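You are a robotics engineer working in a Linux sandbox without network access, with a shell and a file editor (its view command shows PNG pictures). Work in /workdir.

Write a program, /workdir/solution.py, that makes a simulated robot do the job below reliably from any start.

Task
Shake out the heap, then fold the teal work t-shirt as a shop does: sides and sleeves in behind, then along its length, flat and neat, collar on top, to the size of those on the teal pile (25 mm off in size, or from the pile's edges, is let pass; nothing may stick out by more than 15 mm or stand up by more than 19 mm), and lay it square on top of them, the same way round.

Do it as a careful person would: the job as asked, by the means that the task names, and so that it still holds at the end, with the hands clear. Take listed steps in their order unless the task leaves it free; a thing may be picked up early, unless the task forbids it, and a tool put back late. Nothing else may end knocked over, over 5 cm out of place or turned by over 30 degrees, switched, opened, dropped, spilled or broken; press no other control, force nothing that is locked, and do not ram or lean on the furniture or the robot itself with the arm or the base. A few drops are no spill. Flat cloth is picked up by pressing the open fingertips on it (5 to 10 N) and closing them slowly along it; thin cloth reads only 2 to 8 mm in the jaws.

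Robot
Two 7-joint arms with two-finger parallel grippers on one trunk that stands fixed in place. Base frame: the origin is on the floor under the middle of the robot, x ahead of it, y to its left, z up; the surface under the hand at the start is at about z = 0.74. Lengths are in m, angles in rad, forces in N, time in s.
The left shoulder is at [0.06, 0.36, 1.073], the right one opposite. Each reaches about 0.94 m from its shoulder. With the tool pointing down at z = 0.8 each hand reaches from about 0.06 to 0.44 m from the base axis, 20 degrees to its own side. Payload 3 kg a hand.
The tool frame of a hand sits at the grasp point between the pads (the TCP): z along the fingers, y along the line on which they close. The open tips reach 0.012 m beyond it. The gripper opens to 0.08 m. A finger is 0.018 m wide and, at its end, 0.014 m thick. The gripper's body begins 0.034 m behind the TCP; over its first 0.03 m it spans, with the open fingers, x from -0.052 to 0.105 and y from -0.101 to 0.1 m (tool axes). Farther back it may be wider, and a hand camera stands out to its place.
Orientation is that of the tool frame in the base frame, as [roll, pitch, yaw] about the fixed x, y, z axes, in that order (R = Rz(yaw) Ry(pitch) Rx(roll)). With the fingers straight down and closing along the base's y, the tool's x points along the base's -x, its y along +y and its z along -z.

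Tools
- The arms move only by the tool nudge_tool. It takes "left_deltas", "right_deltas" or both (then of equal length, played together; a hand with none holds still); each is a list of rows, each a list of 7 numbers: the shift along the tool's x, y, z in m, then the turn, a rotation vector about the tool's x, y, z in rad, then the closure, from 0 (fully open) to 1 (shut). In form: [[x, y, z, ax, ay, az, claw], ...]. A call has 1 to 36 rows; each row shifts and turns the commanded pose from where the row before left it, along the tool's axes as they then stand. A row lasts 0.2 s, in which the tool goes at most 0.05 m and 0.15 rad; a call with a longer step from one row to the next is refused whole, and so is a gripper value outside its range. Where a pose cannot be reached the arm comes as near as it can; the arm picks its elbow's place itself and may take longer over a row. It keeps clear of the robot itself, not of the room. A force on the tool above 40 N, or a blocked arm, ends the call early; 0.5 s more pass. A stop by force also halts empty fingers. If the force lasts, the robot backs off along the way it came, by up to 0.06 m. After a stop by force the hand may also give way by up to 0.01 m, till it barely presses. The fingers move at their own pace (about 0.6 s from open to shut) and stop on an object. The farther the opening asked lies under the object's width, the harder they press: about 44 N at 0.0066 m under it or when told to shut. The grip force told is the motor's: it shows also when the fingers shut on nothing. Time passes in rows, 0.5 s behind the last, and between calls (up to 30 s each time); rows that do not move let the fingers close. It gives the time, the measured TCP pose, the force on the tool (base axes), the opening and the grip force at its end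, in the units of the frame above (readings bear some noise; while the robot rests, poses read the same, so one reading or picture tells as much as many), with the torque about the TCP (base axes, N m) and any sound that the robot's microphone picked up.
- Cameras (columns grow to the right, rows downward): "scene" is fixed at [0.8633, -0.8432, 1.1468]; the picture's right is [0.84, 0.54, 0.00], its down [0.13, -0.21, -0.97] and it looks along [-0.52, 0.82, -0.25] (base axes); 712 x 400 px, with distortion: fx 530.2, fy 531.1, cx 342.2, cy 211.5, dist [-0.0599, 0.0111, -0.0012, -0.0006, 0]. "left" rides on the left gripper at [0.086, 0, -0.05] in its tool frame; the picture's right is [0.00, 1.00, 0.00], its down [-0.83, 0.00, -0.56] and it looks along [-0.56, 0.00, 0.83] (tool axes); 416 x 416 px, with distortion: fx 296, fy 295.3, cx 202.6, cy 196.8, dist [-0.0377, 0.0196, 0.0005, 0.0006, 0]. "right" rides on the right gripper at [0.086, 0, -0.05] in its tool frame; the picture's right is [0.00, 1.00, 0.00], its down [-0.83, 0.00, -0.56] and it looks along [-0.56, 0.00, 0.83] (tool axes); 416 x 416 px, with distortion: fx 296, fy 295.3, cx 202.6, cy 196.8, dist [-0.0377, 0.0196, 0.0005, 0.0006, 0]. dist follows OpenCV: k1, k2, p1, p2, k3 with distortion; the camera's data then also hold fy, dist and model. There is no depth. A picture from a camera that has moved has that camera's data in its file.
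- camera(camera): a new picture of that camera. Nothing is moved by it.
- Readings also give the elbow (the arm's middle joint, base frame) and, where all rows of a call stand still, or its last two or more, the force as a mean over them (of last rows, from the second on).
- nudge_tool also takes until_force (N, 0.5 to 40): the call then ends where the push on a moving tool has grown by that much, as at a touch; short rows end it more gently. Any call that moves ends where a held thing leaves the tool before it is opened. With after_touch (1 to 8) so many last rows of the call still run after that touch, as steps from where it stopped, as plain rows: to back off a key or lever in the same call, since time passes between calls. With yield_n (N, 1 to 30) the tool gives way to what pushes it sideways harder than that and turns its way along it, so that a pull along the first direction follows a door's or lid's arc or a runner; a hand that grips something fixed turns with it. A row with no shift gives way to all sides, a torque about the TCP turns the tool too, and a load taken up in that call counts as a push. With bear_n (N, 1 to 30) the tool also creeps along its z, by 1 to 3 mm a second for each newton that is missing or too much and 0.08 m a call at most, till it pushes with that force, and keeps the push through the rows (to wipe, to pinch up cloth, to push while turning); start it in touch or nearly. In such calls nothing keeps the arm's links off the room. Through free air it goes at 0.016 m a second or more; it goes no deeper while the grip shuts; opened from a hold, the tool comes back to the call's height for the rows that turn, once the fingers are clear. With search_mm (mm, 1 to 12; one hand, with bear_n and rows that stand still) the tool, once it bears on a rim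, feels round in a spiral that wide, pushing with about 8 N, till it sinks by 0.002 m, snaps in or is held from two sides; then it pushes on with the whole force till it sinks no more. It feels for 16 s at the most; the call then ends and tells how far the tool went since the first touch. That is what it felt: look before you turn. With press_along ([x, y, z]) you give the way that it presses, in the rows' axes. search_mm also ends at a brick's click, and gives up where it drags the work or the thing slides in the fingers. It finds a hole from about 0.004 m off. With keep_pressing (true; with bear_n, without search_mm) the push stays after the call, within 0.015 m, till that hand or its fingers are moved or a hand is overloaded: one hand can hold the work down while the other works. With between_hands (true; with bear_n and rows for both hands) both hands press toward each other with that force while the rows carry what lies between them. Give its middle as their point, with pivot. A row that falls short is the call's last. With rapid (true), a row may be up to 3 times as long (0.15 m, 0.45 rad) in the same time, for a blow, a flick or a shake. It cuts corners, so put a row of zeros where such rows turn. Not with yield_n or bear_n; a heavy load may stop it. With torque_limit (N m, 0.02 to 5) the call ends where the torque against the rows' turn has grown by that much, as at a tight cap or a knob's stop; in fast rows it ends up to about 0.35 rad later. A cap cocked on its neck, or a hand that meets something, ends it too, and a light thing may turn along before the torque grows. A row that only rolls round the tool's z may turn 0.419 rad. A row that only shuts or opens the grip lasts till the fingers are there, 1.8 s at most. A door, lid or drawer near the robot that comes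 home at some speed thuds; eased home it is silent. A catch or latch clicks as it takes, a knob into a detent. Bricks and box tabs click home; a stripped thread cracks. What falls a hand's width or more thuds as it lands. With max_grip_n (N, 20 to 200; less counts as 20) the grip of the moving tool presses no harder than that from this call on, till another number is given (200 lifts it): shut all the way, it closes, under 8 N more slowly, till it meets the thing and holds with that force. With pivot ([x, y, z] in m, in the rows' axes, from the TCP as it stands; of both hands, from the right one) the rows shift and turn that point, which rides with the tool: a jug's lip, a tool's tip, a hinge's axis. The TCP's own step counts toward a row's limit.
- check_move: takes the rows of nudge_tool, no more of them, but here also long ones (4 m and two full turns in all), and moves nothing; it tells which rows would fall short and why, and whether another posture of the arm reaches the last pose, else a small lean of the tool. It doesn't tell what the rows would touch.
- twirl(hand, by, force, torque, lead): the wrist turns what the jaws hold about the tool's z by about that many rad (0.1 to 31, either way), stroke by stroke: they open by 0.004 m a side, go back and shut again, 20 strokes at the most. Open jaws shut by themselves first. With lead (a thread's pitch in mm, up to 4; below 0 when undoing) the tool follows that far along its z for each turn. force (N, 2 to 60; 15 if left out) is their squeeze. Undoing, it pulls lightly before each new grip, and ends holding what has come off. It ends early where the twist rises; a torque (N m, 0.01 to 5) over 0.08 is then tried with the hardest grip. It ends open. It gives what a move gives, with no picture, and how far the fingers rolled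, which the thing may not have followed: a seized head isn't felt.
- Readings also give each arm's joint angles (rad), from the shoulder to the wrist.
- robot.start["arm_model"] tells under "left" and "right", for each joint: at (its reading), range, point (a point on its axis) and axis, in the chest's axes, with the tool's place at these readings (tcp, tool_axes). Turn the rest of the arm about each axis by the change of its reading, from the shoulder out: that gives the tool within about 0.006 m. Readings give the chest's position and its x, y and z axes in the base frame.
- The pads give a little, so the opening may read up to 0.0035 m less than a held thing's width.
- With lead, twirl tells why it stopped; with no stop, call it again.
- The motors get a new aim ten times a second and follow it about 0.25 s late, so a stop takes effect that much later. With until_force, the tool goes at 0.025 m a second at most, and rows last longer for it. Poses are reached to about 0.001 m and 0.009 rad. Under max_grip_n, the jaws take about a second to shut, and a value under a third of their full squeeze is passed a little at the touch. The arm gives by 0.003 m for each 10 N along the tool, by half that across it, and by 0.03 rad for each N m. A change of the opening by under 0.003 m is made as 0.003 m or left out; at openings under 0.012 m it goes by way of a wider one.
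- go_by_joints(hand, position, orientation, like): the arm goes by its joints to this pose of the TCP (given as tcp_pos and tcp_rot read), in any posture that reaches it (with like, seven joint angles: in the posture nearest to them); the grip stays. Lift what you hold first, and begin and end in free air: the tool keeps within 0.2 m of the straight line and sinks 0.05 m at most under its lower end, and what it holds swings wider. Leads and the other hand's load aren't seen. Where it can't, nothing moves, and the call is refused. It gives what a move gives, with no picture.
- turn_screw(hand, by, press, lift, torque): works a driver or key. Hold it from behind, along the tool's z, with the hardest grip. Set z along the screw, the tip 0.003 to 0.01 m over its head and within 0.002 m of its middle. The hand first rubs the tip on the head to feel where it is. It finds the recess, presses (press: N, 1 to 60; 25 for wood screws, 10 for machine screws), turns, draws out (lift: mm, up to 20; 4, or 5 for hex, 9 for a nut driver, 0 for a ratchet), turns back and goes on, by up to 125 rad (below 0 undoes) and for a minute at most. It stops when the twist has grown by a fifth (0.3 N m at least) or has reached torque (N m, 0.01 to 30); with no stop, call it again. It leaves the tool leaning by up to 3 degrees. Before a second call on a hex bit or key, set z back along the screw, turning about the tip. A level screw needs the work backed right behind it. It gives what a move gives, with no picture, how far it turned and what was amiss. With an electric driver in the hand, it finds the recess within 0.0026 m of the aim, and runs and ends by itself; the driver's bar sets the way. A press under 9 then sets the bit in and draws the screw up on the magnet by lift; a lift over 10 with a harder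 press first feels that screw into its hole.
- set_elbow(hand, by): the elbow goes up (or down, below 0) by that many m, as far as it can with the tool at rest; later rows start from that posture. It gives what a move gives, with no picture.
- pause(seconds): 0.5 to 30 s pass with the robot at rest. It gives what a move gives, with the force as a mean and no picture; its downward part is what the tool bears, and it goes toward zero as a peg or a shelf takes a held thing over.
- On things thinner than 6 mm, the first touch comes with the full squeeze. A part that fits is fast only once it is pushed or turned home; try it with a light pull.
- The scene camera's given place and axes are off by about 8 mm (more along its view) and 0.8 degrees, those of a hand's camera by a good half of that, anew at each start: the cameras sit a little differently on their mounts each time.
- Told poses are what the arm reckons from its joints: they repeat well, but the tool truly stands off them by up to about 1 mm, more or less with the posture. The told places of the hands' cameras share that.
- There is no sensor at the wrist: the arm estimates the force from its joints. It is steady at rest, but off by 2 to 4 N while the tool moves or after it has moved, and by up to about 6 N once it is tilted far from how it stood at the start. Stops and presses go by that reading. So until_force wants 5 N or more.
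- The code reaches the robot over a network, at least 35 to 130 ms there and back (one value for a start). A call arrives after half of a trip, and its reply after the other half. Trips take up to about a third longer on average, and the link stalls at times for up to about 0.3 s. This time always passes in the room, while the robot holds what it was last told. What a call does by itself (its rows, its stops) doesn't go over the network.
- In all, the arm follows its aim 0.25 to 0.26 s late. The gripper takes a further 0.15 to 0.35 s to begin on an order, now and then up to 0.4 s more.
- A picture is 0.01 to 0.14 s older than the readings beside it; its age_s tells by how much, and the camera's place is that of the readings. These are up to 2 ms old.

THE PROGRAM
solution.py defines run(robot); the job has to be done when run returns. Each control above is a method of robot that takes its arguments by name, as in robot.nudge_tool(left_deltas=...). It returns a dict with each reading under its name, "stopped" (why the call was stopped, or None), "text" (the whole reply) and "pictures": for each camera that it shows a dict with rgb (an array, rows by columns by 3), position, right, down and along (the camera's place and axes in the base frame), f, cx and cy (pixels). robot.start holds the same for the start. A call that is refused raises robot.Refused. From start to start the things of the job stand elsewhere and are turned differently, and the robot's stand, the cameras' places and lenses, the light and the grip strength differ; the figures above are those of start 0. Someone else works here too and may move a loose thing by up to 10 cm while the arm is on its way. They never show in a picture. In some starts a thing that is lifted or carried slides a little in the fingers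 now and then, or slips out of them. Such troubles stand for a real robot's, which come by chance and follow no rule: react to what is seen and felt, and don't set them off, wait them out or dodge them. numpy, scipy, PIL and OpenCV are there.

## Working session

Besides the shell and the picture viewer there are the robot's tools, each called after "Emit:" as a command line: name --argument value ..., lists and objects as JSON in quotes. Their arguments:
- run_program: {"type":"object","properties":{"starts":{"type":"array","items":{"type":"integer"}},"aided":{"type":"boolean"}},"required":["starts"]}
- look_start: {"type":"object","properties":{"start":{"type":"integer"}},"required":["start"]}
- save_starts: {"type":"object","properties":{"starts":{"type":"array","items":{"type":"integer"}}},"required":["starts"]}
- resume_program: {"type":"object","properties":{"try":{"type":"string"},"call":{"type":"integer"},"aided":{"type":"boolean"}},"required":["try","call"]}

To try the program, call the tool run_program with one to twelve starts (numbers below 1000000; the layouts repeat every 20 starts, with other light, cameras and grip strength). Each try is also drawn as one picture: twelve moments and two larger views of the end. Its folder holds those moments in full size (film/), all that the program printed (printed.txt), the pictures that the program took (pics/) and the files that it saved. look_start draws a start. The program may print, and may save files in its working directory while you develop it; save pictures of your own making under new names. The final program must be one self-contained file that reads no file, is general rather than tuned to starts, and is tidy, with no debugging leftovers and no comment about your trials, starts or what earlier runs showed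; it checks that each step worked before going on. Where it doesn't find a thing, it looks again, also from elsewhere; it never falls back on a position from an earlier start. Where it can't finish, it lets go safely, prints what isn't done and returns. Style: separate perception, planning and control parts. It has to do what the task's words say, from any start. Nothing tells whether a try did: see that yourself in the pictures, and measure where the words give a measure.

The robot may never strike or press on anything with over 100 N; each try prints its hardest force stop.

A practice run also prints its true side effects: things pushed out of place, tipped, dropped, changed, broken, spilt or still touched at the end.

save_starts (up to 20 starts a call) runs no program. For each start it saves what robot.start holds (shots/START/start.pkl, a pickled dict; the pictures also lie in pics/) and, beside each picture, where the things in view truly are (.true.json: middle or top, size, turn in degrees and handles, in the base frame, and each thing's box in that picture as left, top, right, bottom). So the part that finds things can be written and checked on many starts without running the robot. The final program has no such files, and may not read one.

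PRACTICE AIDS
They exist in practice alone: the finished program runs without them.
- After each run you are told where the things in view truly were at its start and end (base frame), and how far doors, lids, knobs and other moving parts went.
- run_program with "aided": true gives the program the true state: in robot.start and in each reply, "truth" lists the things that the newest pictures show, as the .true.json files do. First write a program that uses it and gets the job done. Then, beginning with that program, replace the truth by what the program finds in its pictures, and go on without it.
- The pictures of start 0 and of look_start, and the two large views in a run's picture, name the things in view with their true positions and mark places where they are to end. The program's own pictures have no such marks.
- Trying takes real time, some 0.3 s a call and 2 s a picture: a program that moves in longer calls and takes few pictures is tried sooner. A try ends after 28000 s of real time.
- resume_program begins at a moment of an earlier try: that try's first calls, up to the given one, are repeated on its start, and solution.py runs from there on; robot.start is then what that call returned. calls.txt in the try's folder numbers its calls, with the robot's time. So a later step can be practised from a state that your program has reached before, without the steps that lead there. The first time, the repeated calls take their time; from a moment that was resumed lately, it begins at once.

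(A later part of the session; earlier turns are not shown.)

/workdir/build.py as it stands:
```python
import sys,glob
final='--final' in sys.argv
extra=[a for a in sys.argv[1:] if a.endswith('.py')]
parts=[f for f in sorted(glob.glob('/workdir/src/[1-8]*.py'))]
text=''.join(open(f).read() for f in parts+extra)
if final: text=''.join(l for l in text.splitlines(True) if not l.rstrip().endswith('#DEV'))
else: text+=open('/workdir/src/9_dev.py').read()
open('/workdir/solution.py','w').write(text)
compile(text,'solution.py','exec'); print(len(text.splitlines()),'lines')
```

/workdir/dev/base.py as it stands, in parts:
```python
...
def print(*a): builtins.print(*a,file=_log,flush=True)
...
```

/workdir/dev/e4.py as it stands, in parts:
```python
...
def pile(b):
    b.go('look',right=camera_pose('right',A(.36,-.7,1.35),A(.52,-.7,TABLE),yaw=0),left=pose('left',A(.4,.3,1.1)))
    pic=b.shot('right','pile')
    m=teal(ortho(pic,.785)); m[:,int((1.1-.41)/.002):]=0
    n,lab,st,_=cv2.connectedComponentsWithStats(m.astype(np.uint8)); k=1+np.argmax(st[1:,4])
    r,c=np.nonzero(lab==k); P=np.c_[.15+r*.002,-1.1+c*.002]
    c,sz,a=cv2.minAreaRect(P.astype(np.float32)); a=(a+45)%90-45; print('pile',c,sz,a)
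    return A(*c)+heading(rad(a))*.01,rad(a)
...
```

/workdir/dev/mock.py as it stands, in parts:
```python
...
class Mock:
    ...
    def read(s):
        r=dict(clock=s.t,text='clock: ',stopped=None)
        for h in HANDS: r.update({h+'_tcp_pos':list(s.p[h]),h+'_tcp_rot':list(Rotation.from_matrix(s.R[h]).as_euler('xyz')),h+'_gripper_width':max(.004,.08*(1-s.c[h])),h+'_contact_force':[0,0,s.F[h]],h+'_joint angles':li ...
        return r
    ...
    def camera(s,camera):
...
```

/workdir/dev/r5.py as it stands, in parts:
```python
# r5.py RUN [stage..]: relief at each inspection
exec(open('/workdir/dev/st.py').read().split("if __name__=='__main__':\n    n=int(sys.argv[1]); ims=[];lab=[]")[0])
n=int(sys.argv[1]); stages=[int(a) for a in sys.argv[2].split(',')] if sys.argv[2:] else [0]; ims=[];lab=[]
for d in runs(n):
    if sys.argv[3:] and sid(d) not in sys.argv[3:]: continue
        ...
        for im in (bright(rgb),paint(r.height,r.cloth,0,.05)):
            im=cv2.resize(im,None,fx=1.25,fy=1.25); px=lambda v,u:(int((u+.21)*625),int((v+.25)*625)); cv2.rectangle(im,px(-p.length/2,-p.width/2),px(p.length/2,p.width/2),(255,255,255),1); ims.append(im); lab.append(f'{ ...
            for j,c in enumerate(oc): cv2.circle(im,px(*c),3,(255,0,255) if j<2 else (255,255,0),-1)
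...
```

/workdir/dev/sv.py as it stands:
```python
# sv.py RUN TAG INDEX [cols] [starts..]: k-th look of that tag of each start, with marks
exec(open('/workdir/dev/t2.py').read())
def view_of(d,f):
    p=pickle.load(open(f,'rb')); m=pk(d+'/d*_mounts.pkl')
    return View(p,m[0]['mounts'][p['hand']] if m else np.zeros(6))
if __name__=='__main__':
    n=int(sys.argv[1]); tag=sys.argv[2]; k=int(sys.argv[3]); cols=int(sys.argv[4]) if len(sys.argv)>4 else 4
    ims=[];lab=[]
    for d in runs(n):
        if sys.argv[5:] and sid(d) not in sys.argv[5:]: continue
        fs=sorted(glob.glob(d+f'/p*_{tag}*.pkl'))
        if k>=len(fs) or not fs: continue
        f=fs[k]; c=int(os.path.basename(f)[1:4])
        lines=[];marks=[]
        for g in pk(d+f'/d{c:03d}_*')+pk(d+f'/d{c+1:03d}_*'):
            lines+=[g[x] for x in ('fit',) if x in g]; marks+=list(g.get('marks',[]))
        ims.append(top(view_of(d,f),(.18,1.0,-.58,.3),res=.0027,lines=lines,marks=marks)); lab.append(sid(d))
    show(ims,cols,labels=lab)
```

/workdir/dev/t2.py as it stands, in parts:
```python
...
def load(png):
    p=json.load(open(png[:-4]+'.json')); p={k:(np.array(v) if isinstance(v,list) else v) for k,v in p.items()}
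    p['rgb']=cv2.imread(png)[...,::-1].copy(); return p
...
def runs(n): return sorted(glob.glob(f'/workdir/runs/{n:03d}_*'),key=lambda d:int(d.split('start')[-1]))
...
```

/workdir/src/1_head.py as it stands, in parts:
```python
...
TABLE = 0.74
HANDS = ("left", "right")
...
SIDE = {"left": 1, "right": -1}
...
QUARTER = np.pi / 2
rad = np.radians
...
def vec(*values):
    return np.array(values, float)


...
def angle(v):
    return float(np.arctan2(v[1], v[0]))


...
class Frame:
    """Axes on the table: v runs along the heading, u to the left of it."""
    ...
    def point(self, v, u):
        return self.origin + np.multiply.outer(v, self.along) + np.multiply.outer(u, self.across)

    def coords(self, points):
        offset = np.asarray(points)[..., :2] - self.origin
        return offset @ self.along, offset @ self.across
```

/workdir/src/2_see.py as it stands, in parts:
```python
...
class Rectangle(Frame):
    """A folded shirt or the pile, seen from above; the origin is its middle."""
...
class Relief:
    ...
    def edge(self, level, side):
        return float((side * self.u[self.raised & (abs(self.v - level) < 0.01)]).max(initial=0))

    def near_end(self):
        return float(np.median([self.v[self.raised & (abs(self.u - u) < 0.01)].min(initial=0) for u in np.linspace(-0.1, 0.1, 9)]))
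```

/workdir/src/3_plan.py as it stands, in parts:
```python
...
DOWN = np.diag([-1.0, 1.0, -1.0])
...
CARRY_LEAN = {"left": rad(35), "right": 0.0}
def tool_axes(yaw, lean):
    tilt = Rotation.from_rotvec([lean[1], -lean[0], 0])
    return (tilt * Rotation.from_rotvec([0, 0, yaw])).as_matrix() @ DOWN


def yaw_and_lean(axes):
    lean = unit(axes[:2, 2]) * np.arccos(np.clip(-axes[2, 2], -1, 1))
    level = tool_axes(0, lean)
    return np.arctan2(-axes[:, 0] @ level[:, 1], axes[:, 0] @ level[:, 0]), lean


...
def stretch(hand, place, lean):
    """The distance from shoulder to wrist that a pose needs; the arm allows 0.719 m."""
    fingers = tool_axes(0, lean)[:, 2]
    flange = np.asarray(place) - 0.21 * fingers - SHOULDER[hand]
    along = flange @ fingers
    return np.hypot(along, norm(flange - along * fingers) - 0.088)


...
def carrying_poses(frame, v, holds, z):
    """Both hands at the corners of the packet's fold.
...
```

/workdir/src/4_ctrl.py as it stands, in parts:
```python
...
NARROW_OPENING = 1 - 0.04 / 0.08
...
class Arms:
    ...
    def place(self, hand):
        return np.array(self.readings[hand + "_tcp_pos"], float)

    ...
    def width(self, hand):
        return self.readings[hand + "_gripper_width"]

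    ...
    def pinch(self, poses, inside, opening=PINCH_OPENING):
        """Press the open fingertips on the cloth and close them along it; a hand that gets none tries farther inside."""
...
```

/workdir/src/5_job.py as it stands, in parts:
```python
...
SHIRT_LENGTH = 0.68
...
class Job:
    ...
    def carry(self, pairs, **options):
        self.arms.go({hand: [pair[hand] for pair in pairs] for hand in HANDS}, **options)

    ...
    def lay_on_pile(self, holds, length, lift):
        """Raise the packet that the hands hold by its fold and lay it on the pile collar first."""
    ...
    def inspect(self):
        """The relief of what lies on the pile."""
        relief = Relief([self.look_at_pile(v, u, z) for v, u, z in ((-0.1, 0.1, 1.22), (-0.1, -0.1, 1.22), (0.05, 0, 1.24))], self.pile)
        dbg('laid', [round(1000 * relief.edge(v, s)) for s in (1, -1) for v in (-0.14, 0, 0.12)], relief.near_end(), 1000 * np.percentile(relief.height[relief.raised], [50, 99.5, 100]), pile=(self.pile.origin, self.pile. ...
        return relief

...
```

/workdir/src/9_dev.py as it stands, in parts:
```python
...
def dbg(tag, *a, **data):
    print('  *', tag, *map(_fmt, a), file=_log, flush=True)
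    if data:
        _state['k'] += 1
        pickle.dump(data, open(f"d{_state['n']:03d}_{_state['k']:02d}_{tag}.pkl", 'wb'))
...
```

```bash
cd /workdir; for s in 66 68 76; do echo == $s; grep -B22 TROUBLE runs/032_start$s/log.txt | cut -c1-170; done; echo == 75; grep -B32 TROUBLE runs/032_start75/log.txt | cut -c1-200
```

```text
== 66
    r p=[ 0.561 -0.439  1.146] F=[2.6, -0.2, 2.1] w=0.0775 q=[-0.3, 0.3, 0.3, 1.4, -0.2, 2.1, -0.2]
#121 camera right {'own_corners': [[0.579, -0.27, 0.774], [0.615, -0.567, 0.795], [0.589, -0.569, 0.798], [0.555, -0.368, 0.802]], 'neck': [0.65, -0.428, 0.79], 'top_z': 
  * laid [140, 154, 164, 138, 150, 150] -0.176 [23. 41. 42.]
#122 carry<pat t=294.1 real=2227  
    l p=[ 0.362 -0.35   1.003] F=[1.3, 0.9, -0.9] w=0.0497 q=[0.8, 0.6, 0.4, 1.7, -0.1, 0.3, -0.3] 
    r p=[ 0.404 -0.589  1.   ] F=[1.2, 0.3, -0.2] w=0.0775 q=[-0.6, -0.3, -0.0, 2.6, -0.0, 0.9, -2.3]
#123 pat<stack t=296.2 real=2243  
    l p=[ 0.345 -0.353  0.824] F=[1.2, 0.8, 1.0] w=0.0799 q=[0.9, 0.9, 0.3, 1.7, -0.1, 0.0, -0.2] 
    r p=[ 0.389 -0.591  0.825] F=[0.7, -0.6, -0.7] w=0.0775 q=[-0.6, 0.1, -0.1, 2.7, 0.0, 0.3, -2.4]
#124 touch_down<pat t=297.6 real=2261  
    l p=[ 0.346 -0.357  0.818] F=[0.2, 1.3, 1.2] w=0.0799 q=[1.0, 0.9, 0.3, 1.6, -0.1, 0.0, -0.2] 
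    r p=[ 0.389 -0.59   0.815] F=[1.2, -0.6, 0.7] w=0.0775 q=[-0.6, 0.2, -0.1, 2.7, 0.0, 0.3, -2.4]
#125 touch_down<pat t=299.0 real=2283  
    l p=[ 0.347 -0.359  0.815] F=[1.7, 1.8, 3.0] w=0.0799 q=[1.0, 0.9, 0.2, 1.6, -0.1, 0.0, -0.2] 
    r p=[ 0.39  -0.59   0.811] F=[1.1, 0.6, 4.8] w=0.0775 q=[-0.6, 0.2, -0.0, 2.7, 0.0, 0.3, -2.4]
#126 touch_down<pat t=300.4 real=2312  
    l p=[ 0.347 -0.361  0.813] F=[0.5, 2.6, 3.5] w=0.0799 q=[1.0, 0.9, 0.2, 1.6, -0.1, 0.0, -0.2] 
    r p=[ 0.39 -0.59  0.81] F=[0.6, 0.4, 7.6] w=0.0775 q=[-0.6, 0.2, -0.0, 2.7, 0.0, 0.2, -2.4]
#127 touch_down<pat t=301.8 real=2337  
    l p=[ 0.347 -0.362  0.812] F=[0.1, 2.0, 4.1] w=0.0799 q=[1.0, 0.9, 0.2, 1.6, -0.1, 0.0, -0.2]
#128 touch_down<pat t=303.1 real=2362  
    l p=[ 0.348 -0.363  0.811] F=[-0.1, 1.4, 4.7] w=0.0799 q=[1.0, 0.9, 0.2, 1.6, -0.1, 0.0, -0.2]
  * TROUBLE the left hand does not find the table
== 68
    l p=[0.4   0.099 1.25 ] F=[0.7, 2.4, 1.1] w=0.0504 q=[0.5, -0.4, 0.1, 2.0, 0.0, 1.5, -0.0] 
    r p=[ 0.561 -0.42   1.146] F=[1.2, 0.1, 0.7] w=0.078 q=[-0.5, 0.3, 0.5, 1.4, -0.2, 2.1, -0.1]
#121 camera right {'own_corners': [[0.592, -0.319, 0.806], [0.603, -0.525, 0.798], [0.579, -0.523, 0.799], [0.559, -0.397, 0.796]], 'neck': [0.651, -0.41, 0.79], 'top_z':
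  * laid [138, 150, 156, 136, 146, 148] -0.170 [25. 39. 44.]
#122 carry<pat t=299.5 real=2278  
    l p=[ 0.361 -0.326  1.   ] F=[1.1, 0.5, 2.0] w=0.0504 q=[0.9, 0.5, 0.3, 1.8, 0.1, 0.3, -0.4] 
    r p=[ 0.399 -0.566  1.   ] F=[0.7, 0.3, -1.9] w=0.078 q=[-0.7, -0.4, 0.1, 2.7, 0.1, 0.8, -2.3]
#123 pat<stack t=301.6 real=2294  
    l p=[ 0.345 -0.33   0.825] F=[0.0, 1.4, 2.9] w=0.0799 q=[0.9, 0.8, 0.3, 1.8, 0.1, -0.0, -0.4] 
    r p=[ 0.383 -0.568  0.825] F=[-0.7, -3.2, -1.6] w=0.078 q=[-0.7, 0.1, 0.1, 2.8, -0.0, 0.3, -2.3]
#124 touch_down<pat t=302.9 real=2309  
    l p=[ 0.346 -0.331  0.822] F=[0.2, 1.5, 3.1] w=0.0799 q=[0.9, 0.8, 0.3, 1.8, 0.1, -0.0, -0.4] 
    r p=[ 0.383 -0.568  0.814] F=[-0.5, -2.3, -0.3] w=0.078 q=[-0.7, 0.1, 0.1, 2.8, -0.0, 0.2, -2.3]
#125 touch_down<pat t=304.3 real=2328  
    l p=[ 0.346 -0.333  0.82 ] F=[0.3, 1.5, 3.7] w=0.0799 q=[0.9, 0.9, 0.3, 1.8, 0.1, -0.0, -0.4] 
    r p=[ 0.383 -0.568  0.81 ] F=[-0.7, -2.3, 6.1] w=0.0778 q=[-0.7, 0.2, 0.1, 2.8, -0.0, 0.2, -2.3]
#126 touch_down<pat t=305.6 real=2345  
    l p=[ 0.346 -0.336  0.818] F=[0.2, 1.3, 4.2] w=0.0799 q=[0.9, 0.9, 0.3, 1.7, 0.1, -0.0, -0.4]
#127 touch_down<pat t=307.0 real=2367  
    l p=[ 0.346 -0.336  0.816] F=[0.6, 0.5, 3.3] w=0.0799 q=[0.9, 0.9, 0.3, 1.7, 0.1, -0.0, -0.4]
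#128 touch_down<pat t=308.3 real=2386  
    l p=[ 0.347 -0.339  0.812] F=[0.7, 0.8, 4.5] w=0.0799 q=[0.9, 0.9, 0.3, 1.7, 0.1, -0.0, -0.4]
  * TROUBLE the left hand does not find the table
== 76
#122 camera right {'own_corners': [[0.588, -0.334, 0.798], [0.624, -0.59, 0.782], [0.59, -0.494, 0.794], [0.569, -0.369, 0.8]], 'neck': [0.664, -0.444, 0.79], 'top_z': 0.
  * laid [136, 140, 148, 136, 156, 156] -0.174 [23. 38. 40.]
#123 carry<pat t=313.2 real=2436  
    l p=[ 0.367 -0.325  0.999] F=[1.6, 1.7, 1.0] w=0.0502 q=[0.8, 0.5, 0.4, 1.8, 0.0, 0.3, -0.4] 
    r p=[ 0.4   -0.569  1.   ] F=[-0.6, -0.7, 1.2] w=0.0778 q=[-0.4, -0.4, -0.2, 2.6, -0.1, 0.9, -2.2]
#124 pat<stack t=315.4 real=2450  
    l p=[ 0.349 -0.33   0.825] F=[1.0, 0.0, 1.2] w=0.08 q=[0.9, 0.8, 0.3, 1.8, -0.0, -0.0, -0.4] 
    r p=[ 0.384 -0.572  0.825] F=[0.4, -0.8, 0.4] w=0.0778 q=[-0.3, 0.1, -0.2, 2.8, 0.1, 0.3, -2.4]
#125 touch_down<pat t=316.9 real=2469  
    l p=[ 0.349 -0.335  0.819] F=[1.0, 1.2, 0.7] w=0.08 q=[0.9, 0.9, 0.3, 1.7, -0.0, -0.0, -0.4] 
    r p=[ 0.384 -0.572  0.817] F=[0.5, -1.5, 2.2] w=0.0778 q=[-0.3, 0.1, -0.2, 2.8, 0.1, 0.3, -2.4]
#126 touch_down<pat t=318.3 real=2491  
    l p=[ 0.349 -0.338  0.815] F=[-0.1, 2.9, 1.0] w=0.08 q=[0.9, 0.9, 0.3, 1.7, -0.0, -0.0, -0.4] 
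    r p=[ 0.384 -0.572  0.813] F=[-0.3, -1.8, 2.8] w=0.0778 q=[-0.3, 0.2, -0.2, 2.8, 0.1, 0.2, -2.4]
#127 touch_down<pat t=319.7 real=2512  
    l p=[ 0.349 -0.34   0.812] F=[-0.1, 3.7, 2.7] w=0.08 q=[0.9, 0.9, 0.3, 1.7, -0.0, -0.0, -0.4] 
    r p=[ 0.384 -0.572  0.811] F=[0.1, -1.0, 4.6] w=0.0778 q=[-0.3, 0.2, -0.2, 2.8, 0.1, 0.2, -2.4]
#128 touch_down<pat t=321.2 real=2534  
    l p=[ 0.35  -0.341  0.811] F=[-0.8, 4.1, 3.9] w=0.0797 q=[0.9, 0.9, 0.3, 1.7, -0.0, -0.0, -0.4] 
    r p=[ 0.385 -0.572  0.81 ] F=[-0.5, -0.4, 6.0] w=0.0778 q=[-0.4, 0.2, -0.2, 2.7, 0.1, 0.2, -2.4]
#129 touch_down<pat t=322.6 real=2552  
    l p=[ 0.35  -0.341  0.811] F=[-0.2, 4.0, 4.4] w=0.08 q=[0.9, 0.9, 0.3, 1.7, -0.0, -0.0, -0.4]
  * TROUBLE the left hand does not find the table
== 75
    r p=[ 0.584 -0.62   0.999] F=[-1.0, 0.1, 0.7] w=0.0796 q=[-0.6, 0.2, 0.1, 1.9, 0.1, 1.1, -2.3]
#105 survey<stack t=269.1 real=2019  
    l p=[0.472 0.011 1.349] F=[-0.4, 0.7, 0.1] w=0.0798 q=[0.1, 0.2, 0.6, 1.2, 0.2, 1.9, 0.7] 
    r p=[ 0.469 -0.422  1.348] F=[-2.4, 0.2, 0.9] w=0.0796 q=[-0.4, -0.2, 0.3, 1.5, -0.0, 2.1, -0.2]
#106 camera left {'own_corners': [[0.418, -0.052, 0.776], [0.429, -0.182, 0.778], [0.344, -0.199, 0.758], [0.351, -0.118, 0.762]], 'neck': [0.255, -0.159, 0.725], 'top_z': 0.795, 'lies_open': 0.26}
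#107 camera right {'own_corners': [[0.418, -0.052, 0.776], [0.429, -0.182, 0.778], [0.344, -0.199, 0.758], [0.351, -0.118, 0.762]], 'neck': [0.255, -0.159, 0.725], 'top_z': 0.795, 'lies_open': 0.26}
  * shirt [ 0.48  -0.439] 9.991 0.086
  * packet -0.317 {left: 0.113, right: -0.120} 0.363
  * edges [[135, 133, 134, 132, 130, 129, 130, 130, 132, 133, 129], [136, 136, 137, 138, 137, 139, 139, 140, 140, 140, 141]]
#108 pinch<turn_onto_pile t=273.3 real=2037  
    l p=[0.549 0.006 0.764] F=[0.5, 1.7, 2.2] w=0.0397 q=[-0.1, 0.8, 0.7, 2.1, 0.6, 0.0, -1.7] 
    r p=[ 0.575 -0.229  0.764] F=[-1.0, -0.3, 3.3] w=0.0401 q=[-0.1, 0.6, 0.3, 2.2, -0.4, 0.4, -1.2]
#109 touch_down<pinch t=274.7 real=2058  
    l p=[0.549 0.005 0.763] F=[1.6, 2.6, 6.2] w=0.0397 q=[-0.1, 0.9, 0.7, 2.1, 0.6, 0.0, -1.7] 
    r p=[ 0.575 -0.229  0.761] F=[-0.5, -0.2, 6.0] w=0.0401 q=[-0.1, 0.6, 0.3, 2.2, -0.4, 0.4, -1.2]
#110 pinch<turn_onto_pile t=275.9 real=2083  
    l p=[0.548 0.004 0.763] F=[0.3, 0.2, 8.0] w=0.005 q=[-0.1, 0.9, 0.7, 2.1, 0.6, 0.0, -1.7] 
    r p=[ 0.575 -0.229  0.763] F=[-1.8, -0.3, 8.2] w=0.0067 q=[-0.1, 0.6, 0.3, 2.2, -0.4, 0.4, -1.1]
#111 carry<lay_on_pile t=282.5 real=2195  
    l p=[ 0.707 -0.292  1.19 ] F=[-2.6, -1.5, -5.2] w=0.0044 q=[-1.9, -1.2, 2.0, 0.7, 0.9, 0.5, -1.1] 
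    r p=[ 0.75  -0.526  1.189] F=[-0.8, 0.2, -0.3] w=0.0057 q=[-0.2, 0.1, -0.0, 1.9, 1.0, 0.4, -2.8]
#112 carry<lay_on_pile t=288.9 real=2311  
    l p=[ 0.346 -0.342  0.842] F=[0.9, 0.0, -1.2] w=0.0042 q=[-1.4, -1.0, 2.5, 1.6, 1.6, 0.5, -1.3] 
    r p=[ 0.379 -0.579  0.839] F=[0.3, 2.0, 2.3] w=0.0055 q=[0.2, 0.1, -0.7, 2.8, 0.2, 0.3, -2.5]
    NOTE left hand out of reach, approached as far as the arm can: row 22 (row 22: the arm would meet the other arm; short by 0.009 m and 0.0 rad)
#113 carry<lay_on_pile t=291.3 real=2351  
    l p=[ 0.309 -0.349  0.824] F=[1.5, -0.4, 1.2] w=0.0042 q=[-1.5, -0.9, 2.7, 1.6, 1.4, 0.3, -1.2] 
    r p=[ 0.35  -0.582  0.823] F=[-2.3, -1.6, 2.8] w=0.0055 q=[0.1, 0.1, -0.7, 2.8, 0.2, 0.2, -2.6]
#114 let_go<lay_on_pile t=293.3 real=2381 stopped in row 8 (left hand): the arm was blocked (arm near the other arm); the commanded pose is now the measured one 
    l p=[ 0.306 -0.35   0.84 ] F=[-0.5, -0.9, 0.2] w=0.05 q=[-1.5, -0.9, 2.7, 1.6, 1.4, 0.3, -1.2] 
    r p=[ 0.35  -0.582  0.839] F=[1.1, 1.0, 0.7] w=0.05 q=[0.2, 0.0, -0.8, 2.8, 0.0, 0.3, -2.4]
    NOTE left hand out of reach, approached as far as the arm can: row 7 (row 7: the arm would meet the other arm; short by 0.01 m and 0.0 rad)
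  * TROUBLE stopped in row 8 (left hand): the arm was blocked (arm near the other arm); the commanded pose is now the measured one
```

```bash
cd /workdir; d=runs/031_start42; grep -n "packet\|\* body\|pile size\|\* push" $d/log.txt | tail -6; grep -B6 -A12 "\* packet" $d/log.txt | cut -c1-210; sed -n '100,116p' $d/calls.txt | cut -c1-150; python3 -c "
import pickle,glob
print(pickle.load(open(glob.glob('$d/d*_mounts.pkl')[0],'rb'))); print(pickle.load(open(glob.glob('$d/d*_laid.pkl')[0],'rb')))"
```

```text
158:  * body [ 0.886 -0.044] 11.317 0.681 0.473
200:  * body [ 0.879 -0.009] 9.560 0.677 0.381
240:  * body [ 0.886 -0.058] 9.720 0.676 0.269
264:  * push [ 0.506 -0.741] -5.315 [ 0.48  -0.437] 9.000 [98.056, 99.000]
285:  * packet -0.316 {left: 0.141, right: -0.131} 0.364
334:  * push [ 0.483 -0.434] 10.113 [ 0.506 -0.741] -5.315 [-84.015, -95.315]
#107 survey<stack t=272.2 real=1904  
    l p=[0.469 0.011 1.35 ] F=[1.4, 0.8, -0.3] w=0.078 q=[0.6, 0.1, 0.0, 1.2, 0.3, 2.0, 0.7] 
    r p=[ 0.467 -0.422  1.35 ] F=[0.7, 3.8, -2.1] w=0.0799 q=[-0.8, -0.2, 0.6, 1.5, 0.0, 2.1, -0.2]
#108 camera left {'own_corners': [[0.489, -0.087, 0.776], [0.488, -0.172, 0.793], [0.337, -0.175, 0.756], [0.356, -0.091, 0.767]], 'neck': [0.254, -0.164, 0.729], 'top_z': 0.8, 'lies_open': 0.26}
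#109 camera right {'own_corners': [[0.489, -0.087, 0.776], [0.488, -0.172, 0.793], [0.337, -0.175, 0.756], [0.356, -0.091, 0.767]], 'neck': [0.254, -0.164, 0.729], 'top_z': 0.8, 'lies_open': 0.26}
  * shirt [ 0.483 -0.434] 10.113 0.086
  * packet -0.316 {left: 0.141, right: -0.131} 0.364
  * edges [[139, 140, 140, 138, 138, 138, 139, 138, 139, 141, 139], [123, 125, 127, 129, 130, 131, 132, 132, 133, 131, 131]]
#110 pinch<lay_on_pile t=276.6 real=1918  
    l p=[0.543 0.004 0.763] F=[0.9, -0.4, 7.2] w=0.0401 q=[0.3, 0.7, 0.3, 2.0, 1.5, 0.3, -2.3] 
    r p=[ 0.581 -0.223  0.763] F=[-2.0, 3.5, 4.3] w=0.0401 q=[-0.3, 0.6, 0.5, 2.2, -0.7, 0.5, -1.0]
#111 touch_down<pinch t=278.0 real=1937  
    l p=[0.543 0.003 0.763] F=[1.0, 0.5, 7.9] w=0.0401 q=[0.3, 0.7, 0.3, 2.0, 1.4, 0.3, -2.3] 
    r p=[ 0.582 -0.222  0.762] F=[-2.6, 2.7, 6.9] w=0.0401 q=[-0.3, 0.6, 0.5, 2.2, -0.7, 0.5, -1.0]
#112 pinch<lay_on_pile t=279.4 real=1961  
    l p=[0.543 0.003 0.764] F=[-2.1, -0.4, 9.5] w=0.0046 q=[0.3, 0.7, 0.3, 2.0, 1.5, 0.3, -2.3] 
    r p=[ 0.583 -0.222  0.763] F=[0.7, 2.1, 5.6] w=0.0043 q=[-0.3, 0.6, 0.5, 2.2, -0.7, 0.5, -1.0]
#113 carry<lay_on_pile t=285.2 real=2059  
    l p=[ 0.709 -0.276  1.199] F=[0.6, -0.2, -1.6] w=0.0038 q=[0.7, 0.9, 0.2, 0.7, -0.5, 0.6, -0.6] 
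100 254.5 s nudge_tool
101 255.9 s nudge_tool
102 256.9 s nudge_tool
103 261.4 s nudge_tool
104 262.4 s nudge_tool
105 267.1 s nudge_tool
106 268.9 s nudge_tool
107 272.2 s nudge_tool
108 272.3 s camera
109 272.4 s camera
110 276.6 s nudge_tool
111 278.0 s nudge_tool
112 279.4 s nudge_tool
113 285.2 s nudge_tool
114 285.4 s camera
115 288.3 s nudge_tool
116 288.4 s camera
{'mounts': {'left': array([-0.00013031, -0.00121509, -0.0023542 ,  0.0060863 , -0.00483328,
        0.00245722]), 'right': array([ 0.00420982,  0.00038297,  0.01249993, -0.00285248, -0.00395357,
       -0.00593615])}}
{'pile': (array([ 0.48333592, -0.43380835]), np.float64(0.17650801888692177), 0.3505599796772003, 0.2796664834022522)}
```

```bash
cd /workdir; cat > dev/e33_base.py <<'E'
def setup(robot):
    job = Job(robot)
    job.arms.mounts = {'left': vec(-0.00013031, -0.00121509, -0.0023542, 0.0060863, -0.00483328, 0.00245722), 'right': vec(0.00420982, 0.00038297, 0.01249993, -0.00285248, -0.00395357, -0.00593615)}
    dbg('mounts', mounts=job.arms.mounts)
    job.pile = Rectangle((0.48333592, -0.43380835), 0.176508, 0.35056, 0.27967)
    return job, Frame((0.886, -0.058), rad(9.72)), -0.316, {'left': 0.141, 'right': -0.131}
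def probe(job, tag=''):
    a = job.arms; r = a.robot.camera(camera='scene'); t = [q for q in r['truth'] if 'work' in q['name']][0]
    l, rr = a.place('left'), a.place('right'); f = Frame((l + rr)[:2] / 2, angle((l - rr)[:2]) - QUARTER)
    P = np.array(t['own_corners'] + [t['neck']]); v, u = f.coords(P)
    print(tag, 't=%.1f' % r['clock'], 'u', np.round(u * 1000).astype(int).tolist(), 'v', np.round(v * 1000).astype(int).tolist(), 'z', np.round((P[:, 2] - TABLE) * 1000).astype(int).tolist())
def report(job):
    r = job.inspect(); t = [q for q in job.arms.readings['truth'] if 'work' in q['name']][0]
    lv = (-.14, -.05, .04, .12)
    print('L', [int(1000 * r.edge(l, 1)) for l in lv], 'R', [int(1000 * r.edge(l, -1)) for l in lv], 'near', round(1000 * r.near_end()), 'far', int(1000 * r.v[r.cloth].max()), 'h', np.round(1000 * np.percentile(r.height[r.raised], [50, 99.5, 100])),
          'top', round(t['top_z'] * 1000 - 785), np.round(1000 * np.array(job.pile.coords(np.array(t['own_corners']))).T).astype(int).tolist())
    return r
E
cat > dev/e33.py <<'E'
def run(robot):
    job, strip, end, edges = setup(robot); arms = job.arms
    holds = {h: edges[h] - SIDE[h] * 0.02 for h in HANDS}; length = SHIRT_LENGTH + end
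    arms.pinch(carrying_poses(strip, end - 0.012, holds, TABLE + 0.014), strip.point(end - 0.2, 0), NARROW_OPENING)
    probe(job, 'pinched')
    job.carry([carrying_poses(strip, end - back, holds, TABLE + up) for back, up in ((0.01, 0.1), (0.02, 0.27))])
    probe(job, 'half')
    job.carry([carrying_poses(strip, end - 0.02, holds, TABLE + length + 0.08)])
    for k in range(7):
        probe(job, 'hang'); arms.robot.pause(seconds=0.5 if k < 4 else 1.5)
    probe(job, 'hang')
    job.lay_on_pile(holds, length, [])
    report(job)
E
python3 build.py dev/e33_base.py dev/e33.py
```

```text
1297 lines
```

Emit:
resume_program --try "031_start42" --call 109 --aided true

```text
start 42: the program crashed; ended at 279 s after 4 calls; force stops 0; side effects: tee board was pushed out of place; work tee is still touched; picture: runs/033_start42/film.png
truly, at the start (base frame, m): teal work t-shirt middle [0.519, -0.235, 0.781], its own corners (two of the hem, then the upper outer ends) [[0.424, -0.248, 0.749], [0.527, -0.213, 0.741], [0.433, -0.342, 0.748], [0.444, -0.171, 0.741]], the middle of its top edge [0.625, -0.269, 0.744], 12% lying open
truly, at the end (base frame, m): teal work t-shirt middle [0.441, -0.131, 0.754], its own corners (two of the hem, then the upper outer ends) [[0.498, -0.087, 0.775], [0.495, -0.169, 0.792], [0.342, -0.175, 0.756], [0.361, -0.089, 0.768]], the middle of its top edge [0.254, -0.164, 0.735], 26% lying open; folded teal t-shirt middle [0.489, -0.43, 0.778], turned -80.0 degrees; laundry board middle [0.49, -0.435, 0.744], turned -81.0 degrees
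Traceback (most recent call last):
  File "solution.py", line 1295, in run
    try: _run(_Proxy(robot))
         ~~~~^^^^^^^^^^^^^^^
  File "solution.py", line 1238, in run
    probe(job, 'pinched')
    ~~~~~^^^^^^^^^^^^^^^^
  File "solution.py", line 1227, in probe
    print(tag, 't=%.1f' % r['clock'], 'u', np.round(u * 1000).astype(int).tolist(), 'v', np.round(v * 1000).astype(int).tolist(), 'z', np.round((P[:, 2] - TABLE) * 1000).astype(int).tolist())
                          ~^^^^^^^^^
KeyError: 'clock'
```

```bash
cd /workdir; sed -i "s/'t=%.1f' % r\['clock'\]/'t=%.1f' % a.readings.get('clock', 0)/" dev/e33_base.py; sed -i "s/arms.robot.pause(seconds=0.5 if k < 4 else 1.5)/arms.readings.update(arms.robot.pause(seconds=0.5 if k < 4 else 1.5))/" dev/e33.py; python3 build.py dev/e33_base.py dev/e33.py
```

```text
1297 lines
```

Emit:
resume_program --try "031_start42" --call 109 --aided true

```text
start 42: the program ran to its end; ended at 314 s after 31 calls; force stops 0; side effects: tee board was pushed out of place; picture: runs/034_start42/film.png
truly, at the start (base frame, m): teal work t-shirt middle [0.519, -0.235, 0.781], its own corners (two of the hem, then the upper outer ends) [[0.424, -0.248, 0.749], [0.527, -0.213, 0.741], [0.433, -0.342, 0.748], [0.444, -0.171, 0.741]], the middle of its top edge [0.625, -0.269, 0.744], 12% lying open
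truly, at the end (base frame, m): teal work t-shirt middle [0.478, -0.443, 0.8], its own corners (two of the hem, then the upper outer ends) [[0.611, -0.323, 0.8], [0.618, -0.543, 0.796], [0.599, -0.506, 0.795], [0.532, -0.337, 0.808]], the middle of its top edge [0.649, -0.408, 0.79], 30% lying open; folded teal t-shirt middle [0.488, -0.43, 0.778], turned -80.0 degrees; folded teal t-shirt middle [0.493, -0.429, 0.758], turned -83.0 degrees; laundry board middle [0.489, -0.435, 0.744], turned -81.0 degrees
pinched t=278.8 u [33, -47, -27, 55, 0] v [-60, -77, -228, -195, -314] z [35, 52, 16, 28, -4]
half t=280.9 u [0, -39, -31, 61, -1] v [-95, -69, -31, -19, -101] z [8, 7, 15, 38, 5]
hang t=282.5 u [88, -116, -60, 79, 1] v [-30, -27, -15, -6, -2] z [106, 132, 167, 206, 93]
hang t=283.7 u [86, -116, -61, 77, 0] v [-22, -18, -7, -2, 11] z [105, 132, 166, 205, 93]
hang t=284.9 u [87, -116, -62, 77, -1] v [-19, -16, -5, -1, 14] z [105, 131, 166, 205, 93]
hang t=286.1 u [87, -117, -62, 78, 0] v [-17, -15, -4, 0, 15] z [105, 131, 166, 205, 93]
hang t=287.3 u [87, -117, -62, 78, 0] v [-17, -15, -4, 0, 16] z [105, 131, 166, 205, 93]
hang t=289.5 u [87, -117, -62, 78, 0] v [-17, -15, -4, 0, 16] z [105, 131, 166, 205, 93]
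hang t=291.8 u [87, -117, -62, 78, 0] v [-17, -15, -4, 0, 16] z [105, 131, 166, 205, 93]
hang t=293.9 u [87, -117, -62, 78, 0] v [-17, -15, -4, 0, 16] z [105, 131, 166, 205, 93]
L [130, 132, 134, 140] R [137, 147, 151, 155] near -170 far 180 h [25. 43. 44.] top 46 [[145, 87], [113, -131], [101, -91], [65, 87]]
```

```bash
cd /workdir; cat > dev/e34.py <<'E'
INSET = 0.05
def run(robot):
    job, strip, end, edges = setup(robot); arms = job.arms
    holds = {h: edges[h] - SIDE[h] * INSET for h in HANDS}; length = SHIRT_LENGTH + end
    arms.pinch(carrying_poses(strip, end - 0.012, holds, TABLE + 0.014), strip.point(end - 0.2, 0), NARROW_OPENING)
    print('widths', arms.width('left'), arms.width('right'))
    job.carry([carrying_poses(strip, end - back, holds, TABLE + up) for back, up in ((0.01, 0.1), (0.02, 0.27), (0.02, length + 0.08))])
    probe(job, 'hang')
    job.lay_on_pile(holds, length, [])
    report(job)
E
python3 build.py dev/e33_base.py dev/e34.py
```

```text
1294 lines
```

Emit:
resume_program --try "031_start42" --call 109 --aided true

```text
start 42: the program ran to its end; ended at 302 s after 16 calls; force stops 0; side effects: tee board was pushed out of place; picture: runs/035_start42/film.png
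truly, at the start (base frame, m): teal work t-shirt middle [0.519, -0.235, 0.781], its own corners (two of the hem, then the upper outer ends) [[0.424, -0.248, 0.749], [0.527, -0.213, 0.741], [0.433, -0.342, 0.748], [0.444, -0.171, 0.741]], the middle of its top edge [0.625, -0.269, 0.744], 12% lying open
truly, at the end (base frame, m): teal work t-shirt middle [0.476, -0.439, 0.801], its own corners (two of the hem, then the upper outer ends) [[0.591, -0.314, 0.809], [0.607, -0.514, 0.805], [0.594, -0.488, 0.796], [0.524, -0.358, 0.803]], the middle of its top edge [0.655, -0.405, 0.79], 29% lying open; folded teal t-shirt middle [0.488, -0.43, 0.778], turned -80.0 degrees; folded teal t-shirt middle [0.493, -0.429, 0.758], turned -83.0 degrees; laundry board middle [0.489, -0.435, 0.744], turned -81.0 degrees
widths 0.005 0.0058
hang t=281.5 u [88, -84, -50, 67, -1] v [-22, -18, -5, 1, 16] z [112, 133, 170, 205, 90]
L [122, 124, 136, 128] R [131, 135, 141, 143] near -172 far 186 h [24. 39. 44.] top 46 [[127, 99], [108, -101], [99, -73], [53, 67]]
```

```bash
cd /workdir; sed -i 's/^INSET = .*/INSET = 0.07/' dev/e34.py; python3 build.py dev/e33_base.py dev/e34.py
```

```text
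1294 lines
```

Emit:
resume_program --try "031_start42" --call 109 --aided true

```text
start 42: the program crashed; ended at 287 s after 8 calls; force stops 0; side effects: tee board was pushed out of place; work tee is still touched; picture: runs/036_start42/film.png
truly, at the start (base frame, m): teal work t-shirt middle [0.519, -0.235, 0.781], its own corners (two of the hem, then the upper outer ends) [[0.424, -0.248, 0.749], [0.527, -0.213, 0.741], [0.433, -0.342, 0.748], [0.444, -0.171, 0.741]], the middle of its top edge [0.625, -0.269, 0.744], 12% lying open
truly, at the end (base frame, m): teal work t-shirt middle [0.749, -0.391, 1.035], its own corners (two of the hem, then the upper outer ends) [[0.722, -0.353, 0.869], [0.768, -0.449, 0.894], [0.769, -0.43, 0.935], [0.737, -0.333, 0.968]], the middle of its top edge [0.775, -0.384, 0.866], 8% lying open
widths 0.0053 0.0062
hang t=281.5 u [62, -76, -46, 63, -3] v [-12, -16, -3, 2, 16] z [114, 135, 170, 206, 89]
Traceback (most recent call last):
  File "solution.py", line 1292, in run
    try: _run(_Proxy(robot))
         ~~~~^^^^^^^^^^^^^^^
  File "solution.py", line 1242, in run
    job.lay_on_pile(holds, length, [])
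    ~~~~~~~~~~~~~~~^^^^^^^^^^^^^^^^^^^
  File "solution.py", line 1133, in lay_on_pile
    self.carry(lift + track[:1], calm=SWING_ROWS)
    ~~~~~~~~~~^^^^^^^^^^^^^^^^^^^^^^^^^^^^^^^^^^^
  File "solution.py", line 906, in carry
    self.arms.go({hand: [pair[hand] for pair in pairs] for hand in HANDS}, **options)
    ~~~~~~~~~~~~^^^^^^^^^^^^^^^^^^^^^^^^^^^^^^^^^^^^^^^^^^^^^^^^^^^^^^^^^^^^^^^^^^^^^
  File "solution.py", line 762, in go
    self.play(paths, **options)
    ~~~~~~~~~^^^^^^^^^^^^^^^^^^
  File "solution.py", line 753, in play
    raise Trouble(f"the {hand} hand did not get to its place")
<run_path>.Trouble: the left hand did not get to its place
```

```bash
cd /workdir; python3 - <<'E'
s=open('dev/r5.py').read()
s=s.replace("n=int(sys.argv[1]);","ns=[int(a) for a in sys.argv[1].split(',')];").replace("for d in runs(n):","for d in [d for n in ns for d in runs(n)]:").replace("lab.append(f'{sid(d)}.{k}')","lab.append(f'{os.path.basename(d)[:3]} {sid(d)}.{k}')")
open('dev/r5.py','w').write(s)
E
python3 dev/r5.py 34,35,36 0
```

```text
Traceback (most recent call last):
  File "/workdir/dev/r5.py", line 2, in <module>
    exec(open('/workdir/dev/st.py').read().split("if __name__=='__main__':\n    ns=[int(a) for a in sys.argv[1].split(',')]; ims=[];lab=[]")[0])
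    ~~~~^^^^^^^^^^^^^^^^^^^^^^^^^^^^^^^^^^^^^^^^^^^^^^^^^^^^^^^^^^^^^^^^^^^^^^^^^^^^^^^^^^^^^^^^^^^^^^^^^^^^^^^^^^^^^^^^^^^^^^^^^^^^^^^^^^^^^^^^
  File "<string>", line 34, in <module>
ValueError: invalid literal for int() with base 10: '34,35,36'
```

View /workdir/dev/v.png

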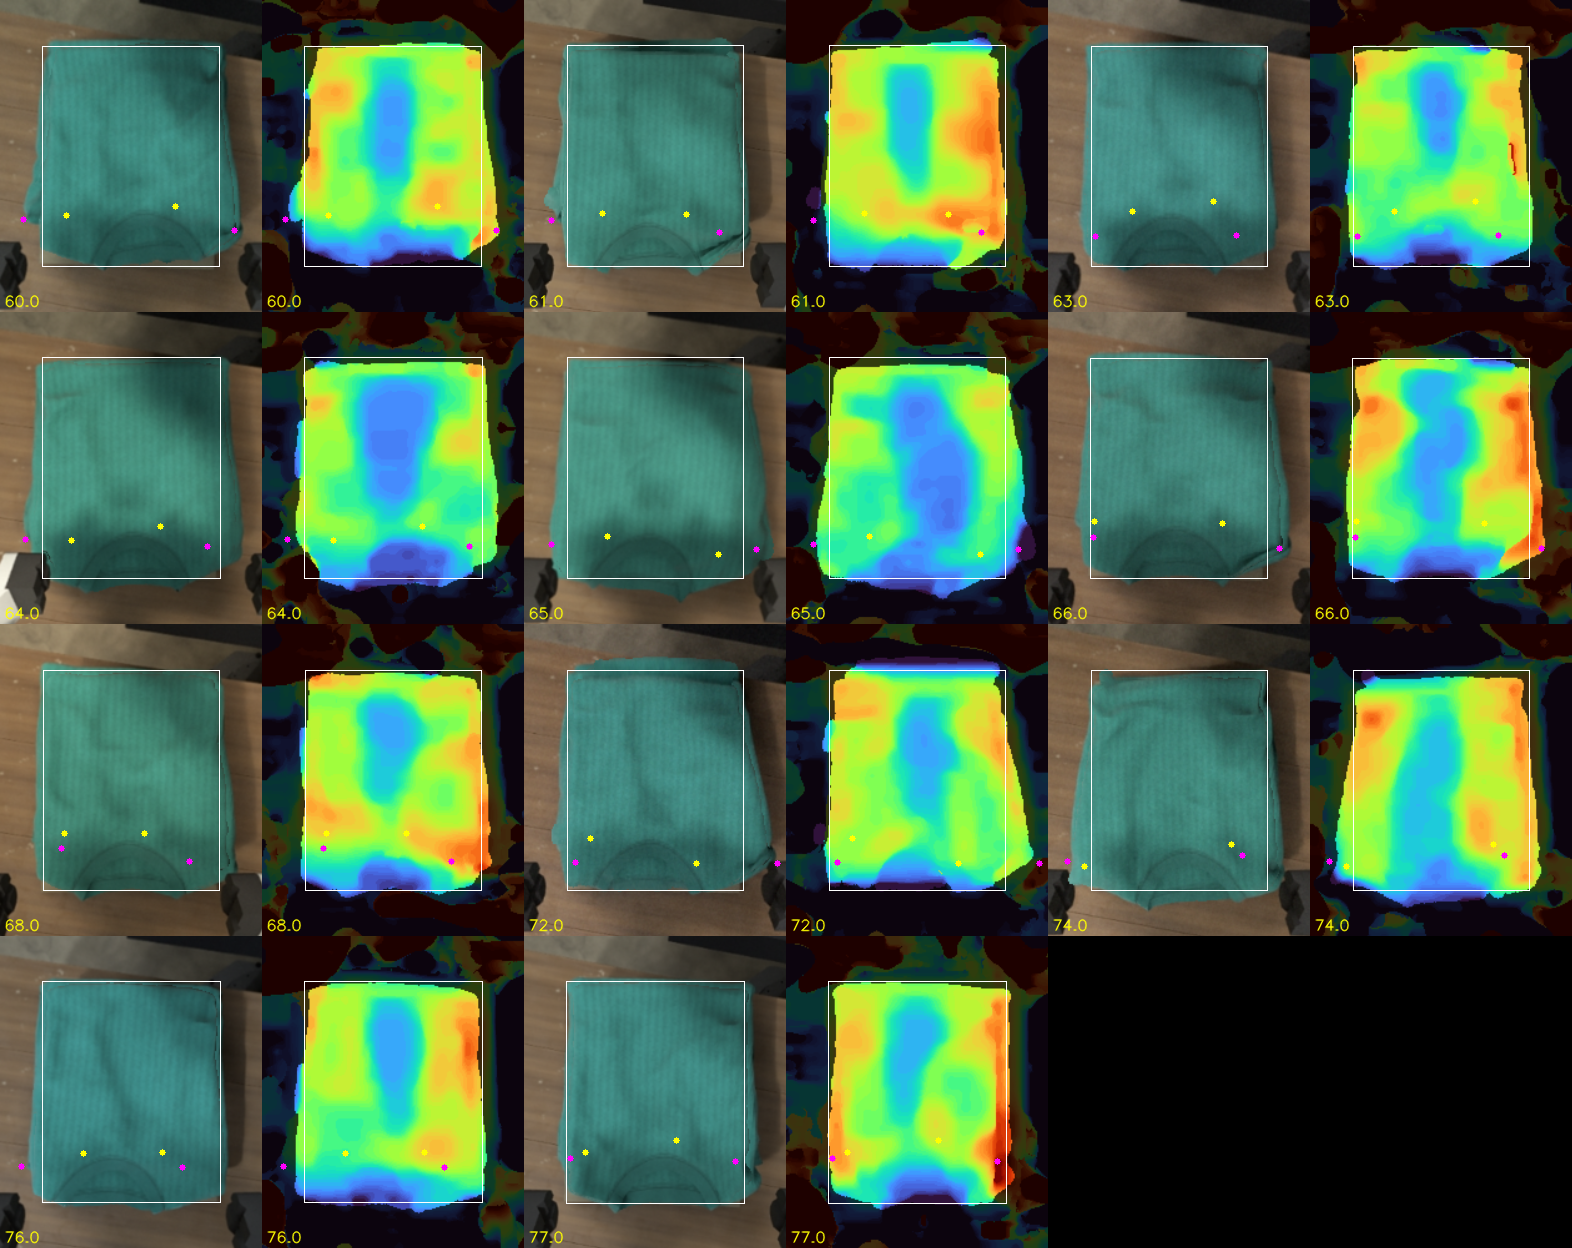

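```bash
cd /workdir; python3 - <<'E'
s=open('dev/r5.py').read().split('\n')
s[1]="""exec(open('/workdir/dev/st.py').read().split("if __name__=='__main__':\\n    n=")[0])"""
open('dev/r5.py','w').write('\n'.join(s))
E
python3 dev/r5.py 34,35 0; grep -h "SHORT\|NOTE" runs/03[456]_*/log.txt | cut -c1-200; cat > /tmp/a.py <<'E'
exec(open('/workdir/dev/t2.py').read())
def need(f,v,u,z,most):
    best=9
    for swing in rad(np.arange(0,most+1,3)):
        leaning = tool_axes(f.turn - QUARTER, -CARRY_LEAN['left'] * f.across)
        yaw, lean = yaw_and_lean(tool_axes(0, swing * f.along) @ DOWN @ leaning)
        best=min(best,stretch('left',vec(*f.point(v,u),z),lean))
    return round(best,3)
for o,t in (((0.483,-0.434),10),((0.47,-0.445),15),((0.475,-0.46),20)):
    f=Frame(o,rad(t)); print(o,t,'corner',f.point(.185,.155))
    for u in (0.115,0.085,0.065):
        print('  u',u,'far',[[need(f,v,u,1.15,m) for m in (60,90)] for v in (0.25,0.225)],'near',need(f,-0.153,u,0.823,60),f.point(-0.153,u))
E
python3 /tmp/a.py
```

```text
42 {}
   0 L [130, 132, 134, 140] R [137, 147, 151, 155] near -170 far 180 h [25. 43. 44.] top 46 [[145, 87], [113, -131], [101, -91], [65, 87]]
42 {}
   0 L [122, 124, 136, 128] R [131, 135, 141, 143] near -172 far 186 h [24. 39. 44.] top 46 [[127, 99], [108, -101], [99, -73], [53, 67]]
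    NOTE left hand out of reach, approached as far as the arm can: row 13 (row 13: the arm is stretched; short by 0.009 m and 0.035 rad)
    NOTE left hand out of reach, approached as far as the arm can: row 1 (row 1: the arm is stretched; short by 0.015 m and 0.052 rad)
  * SHORT left 0.016 [ 0.717 -0.317  1.194 -1.754  1.006 -0.554  1.   ]
    NOTE left hand out of reach, approached as far as the arm can: row 4 (row 4: the arm is stretched; short by 0.012 m and 0.0 rad)
    NOTE left hand out of reach, approached as far as the arm can: row 12 (row 12: the arm is stretched; short by 0.017 m and 0.052 rad)
    NOTE left hand out of reach, approached as far as the arm can: row 1 (row 1: the arm is stretched; short by 0.028 m and 0.087 rad)
    NOTE left hand out of reach, approached as far as the arm can: row 1 (row 1: the arm is stretched; short by 0.033 m and 0.105 rad)
  * SHORT left 0.033 [ 0.72  -0.337  1.194 -1.754  1.006 -0.554  1.   ]
(0.483, -0.434) 10 corner [ 0.638 -0.249]
  u 0.115 far [[np.float64(0.69), np.float64(0.685)], [np.float64(0.676), np.float64(0.671)]] near 0.57 [ 0.312 -0.347]
  u 0.085 far [[np.float64(0.715), np.float64(0.71)], [np.float64(0.702), np.float64(0.696)]] near 0.599 [ 0.318 -0.377]
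  u 0.065 far [[np.float64(0.731), np.float64(0.726)], [np.float64(0.719), np.float64(0.713)]] near 0.618 [ 0.321 -0.397]
(0.47, -0.445) 15 corner [ 0.609 -0.247]
  u 0.115 far [[np.float64(0.668), np.float64(0.661)], [np.float64(0.657), np.float64(0.649)]] near 0.591 [ 0.292 -0.374]
  u 0.085 far [[np.float64(0.695), np.float64(0.687)], [np.float64(0.684), np.float64(0.676)]] near 0.62 [ 0.3   -0.402]
  u 0.065 far [[np.float64(0.712), np.float64(0.705)], [np.float64(0.702), np.float64(0.694)]] near 0.64 [ 0.305 -0.422]
(0.475, -0.46) 20 corner [ 0.596 -0.251]
  u 0.115 far [[np.float64(0.663), np.float64(0.654)], [np.float64(0.655), np.float64(0.645)]] near 0.62 [ 0.292 -0.404]
  u 0.085 far [[np.float64(0.691), np.float64(0.682)], [np.float64(0.683), np.float64(0.673)]] near 0.649 [ 0.302 -0.432]
  u 0.065 far [[np.float64(0.709), np.float64(0.7)], [np.float64(0.702), np.float64(0.692)]] near 0.669 [ 0.309 -0.451]
```

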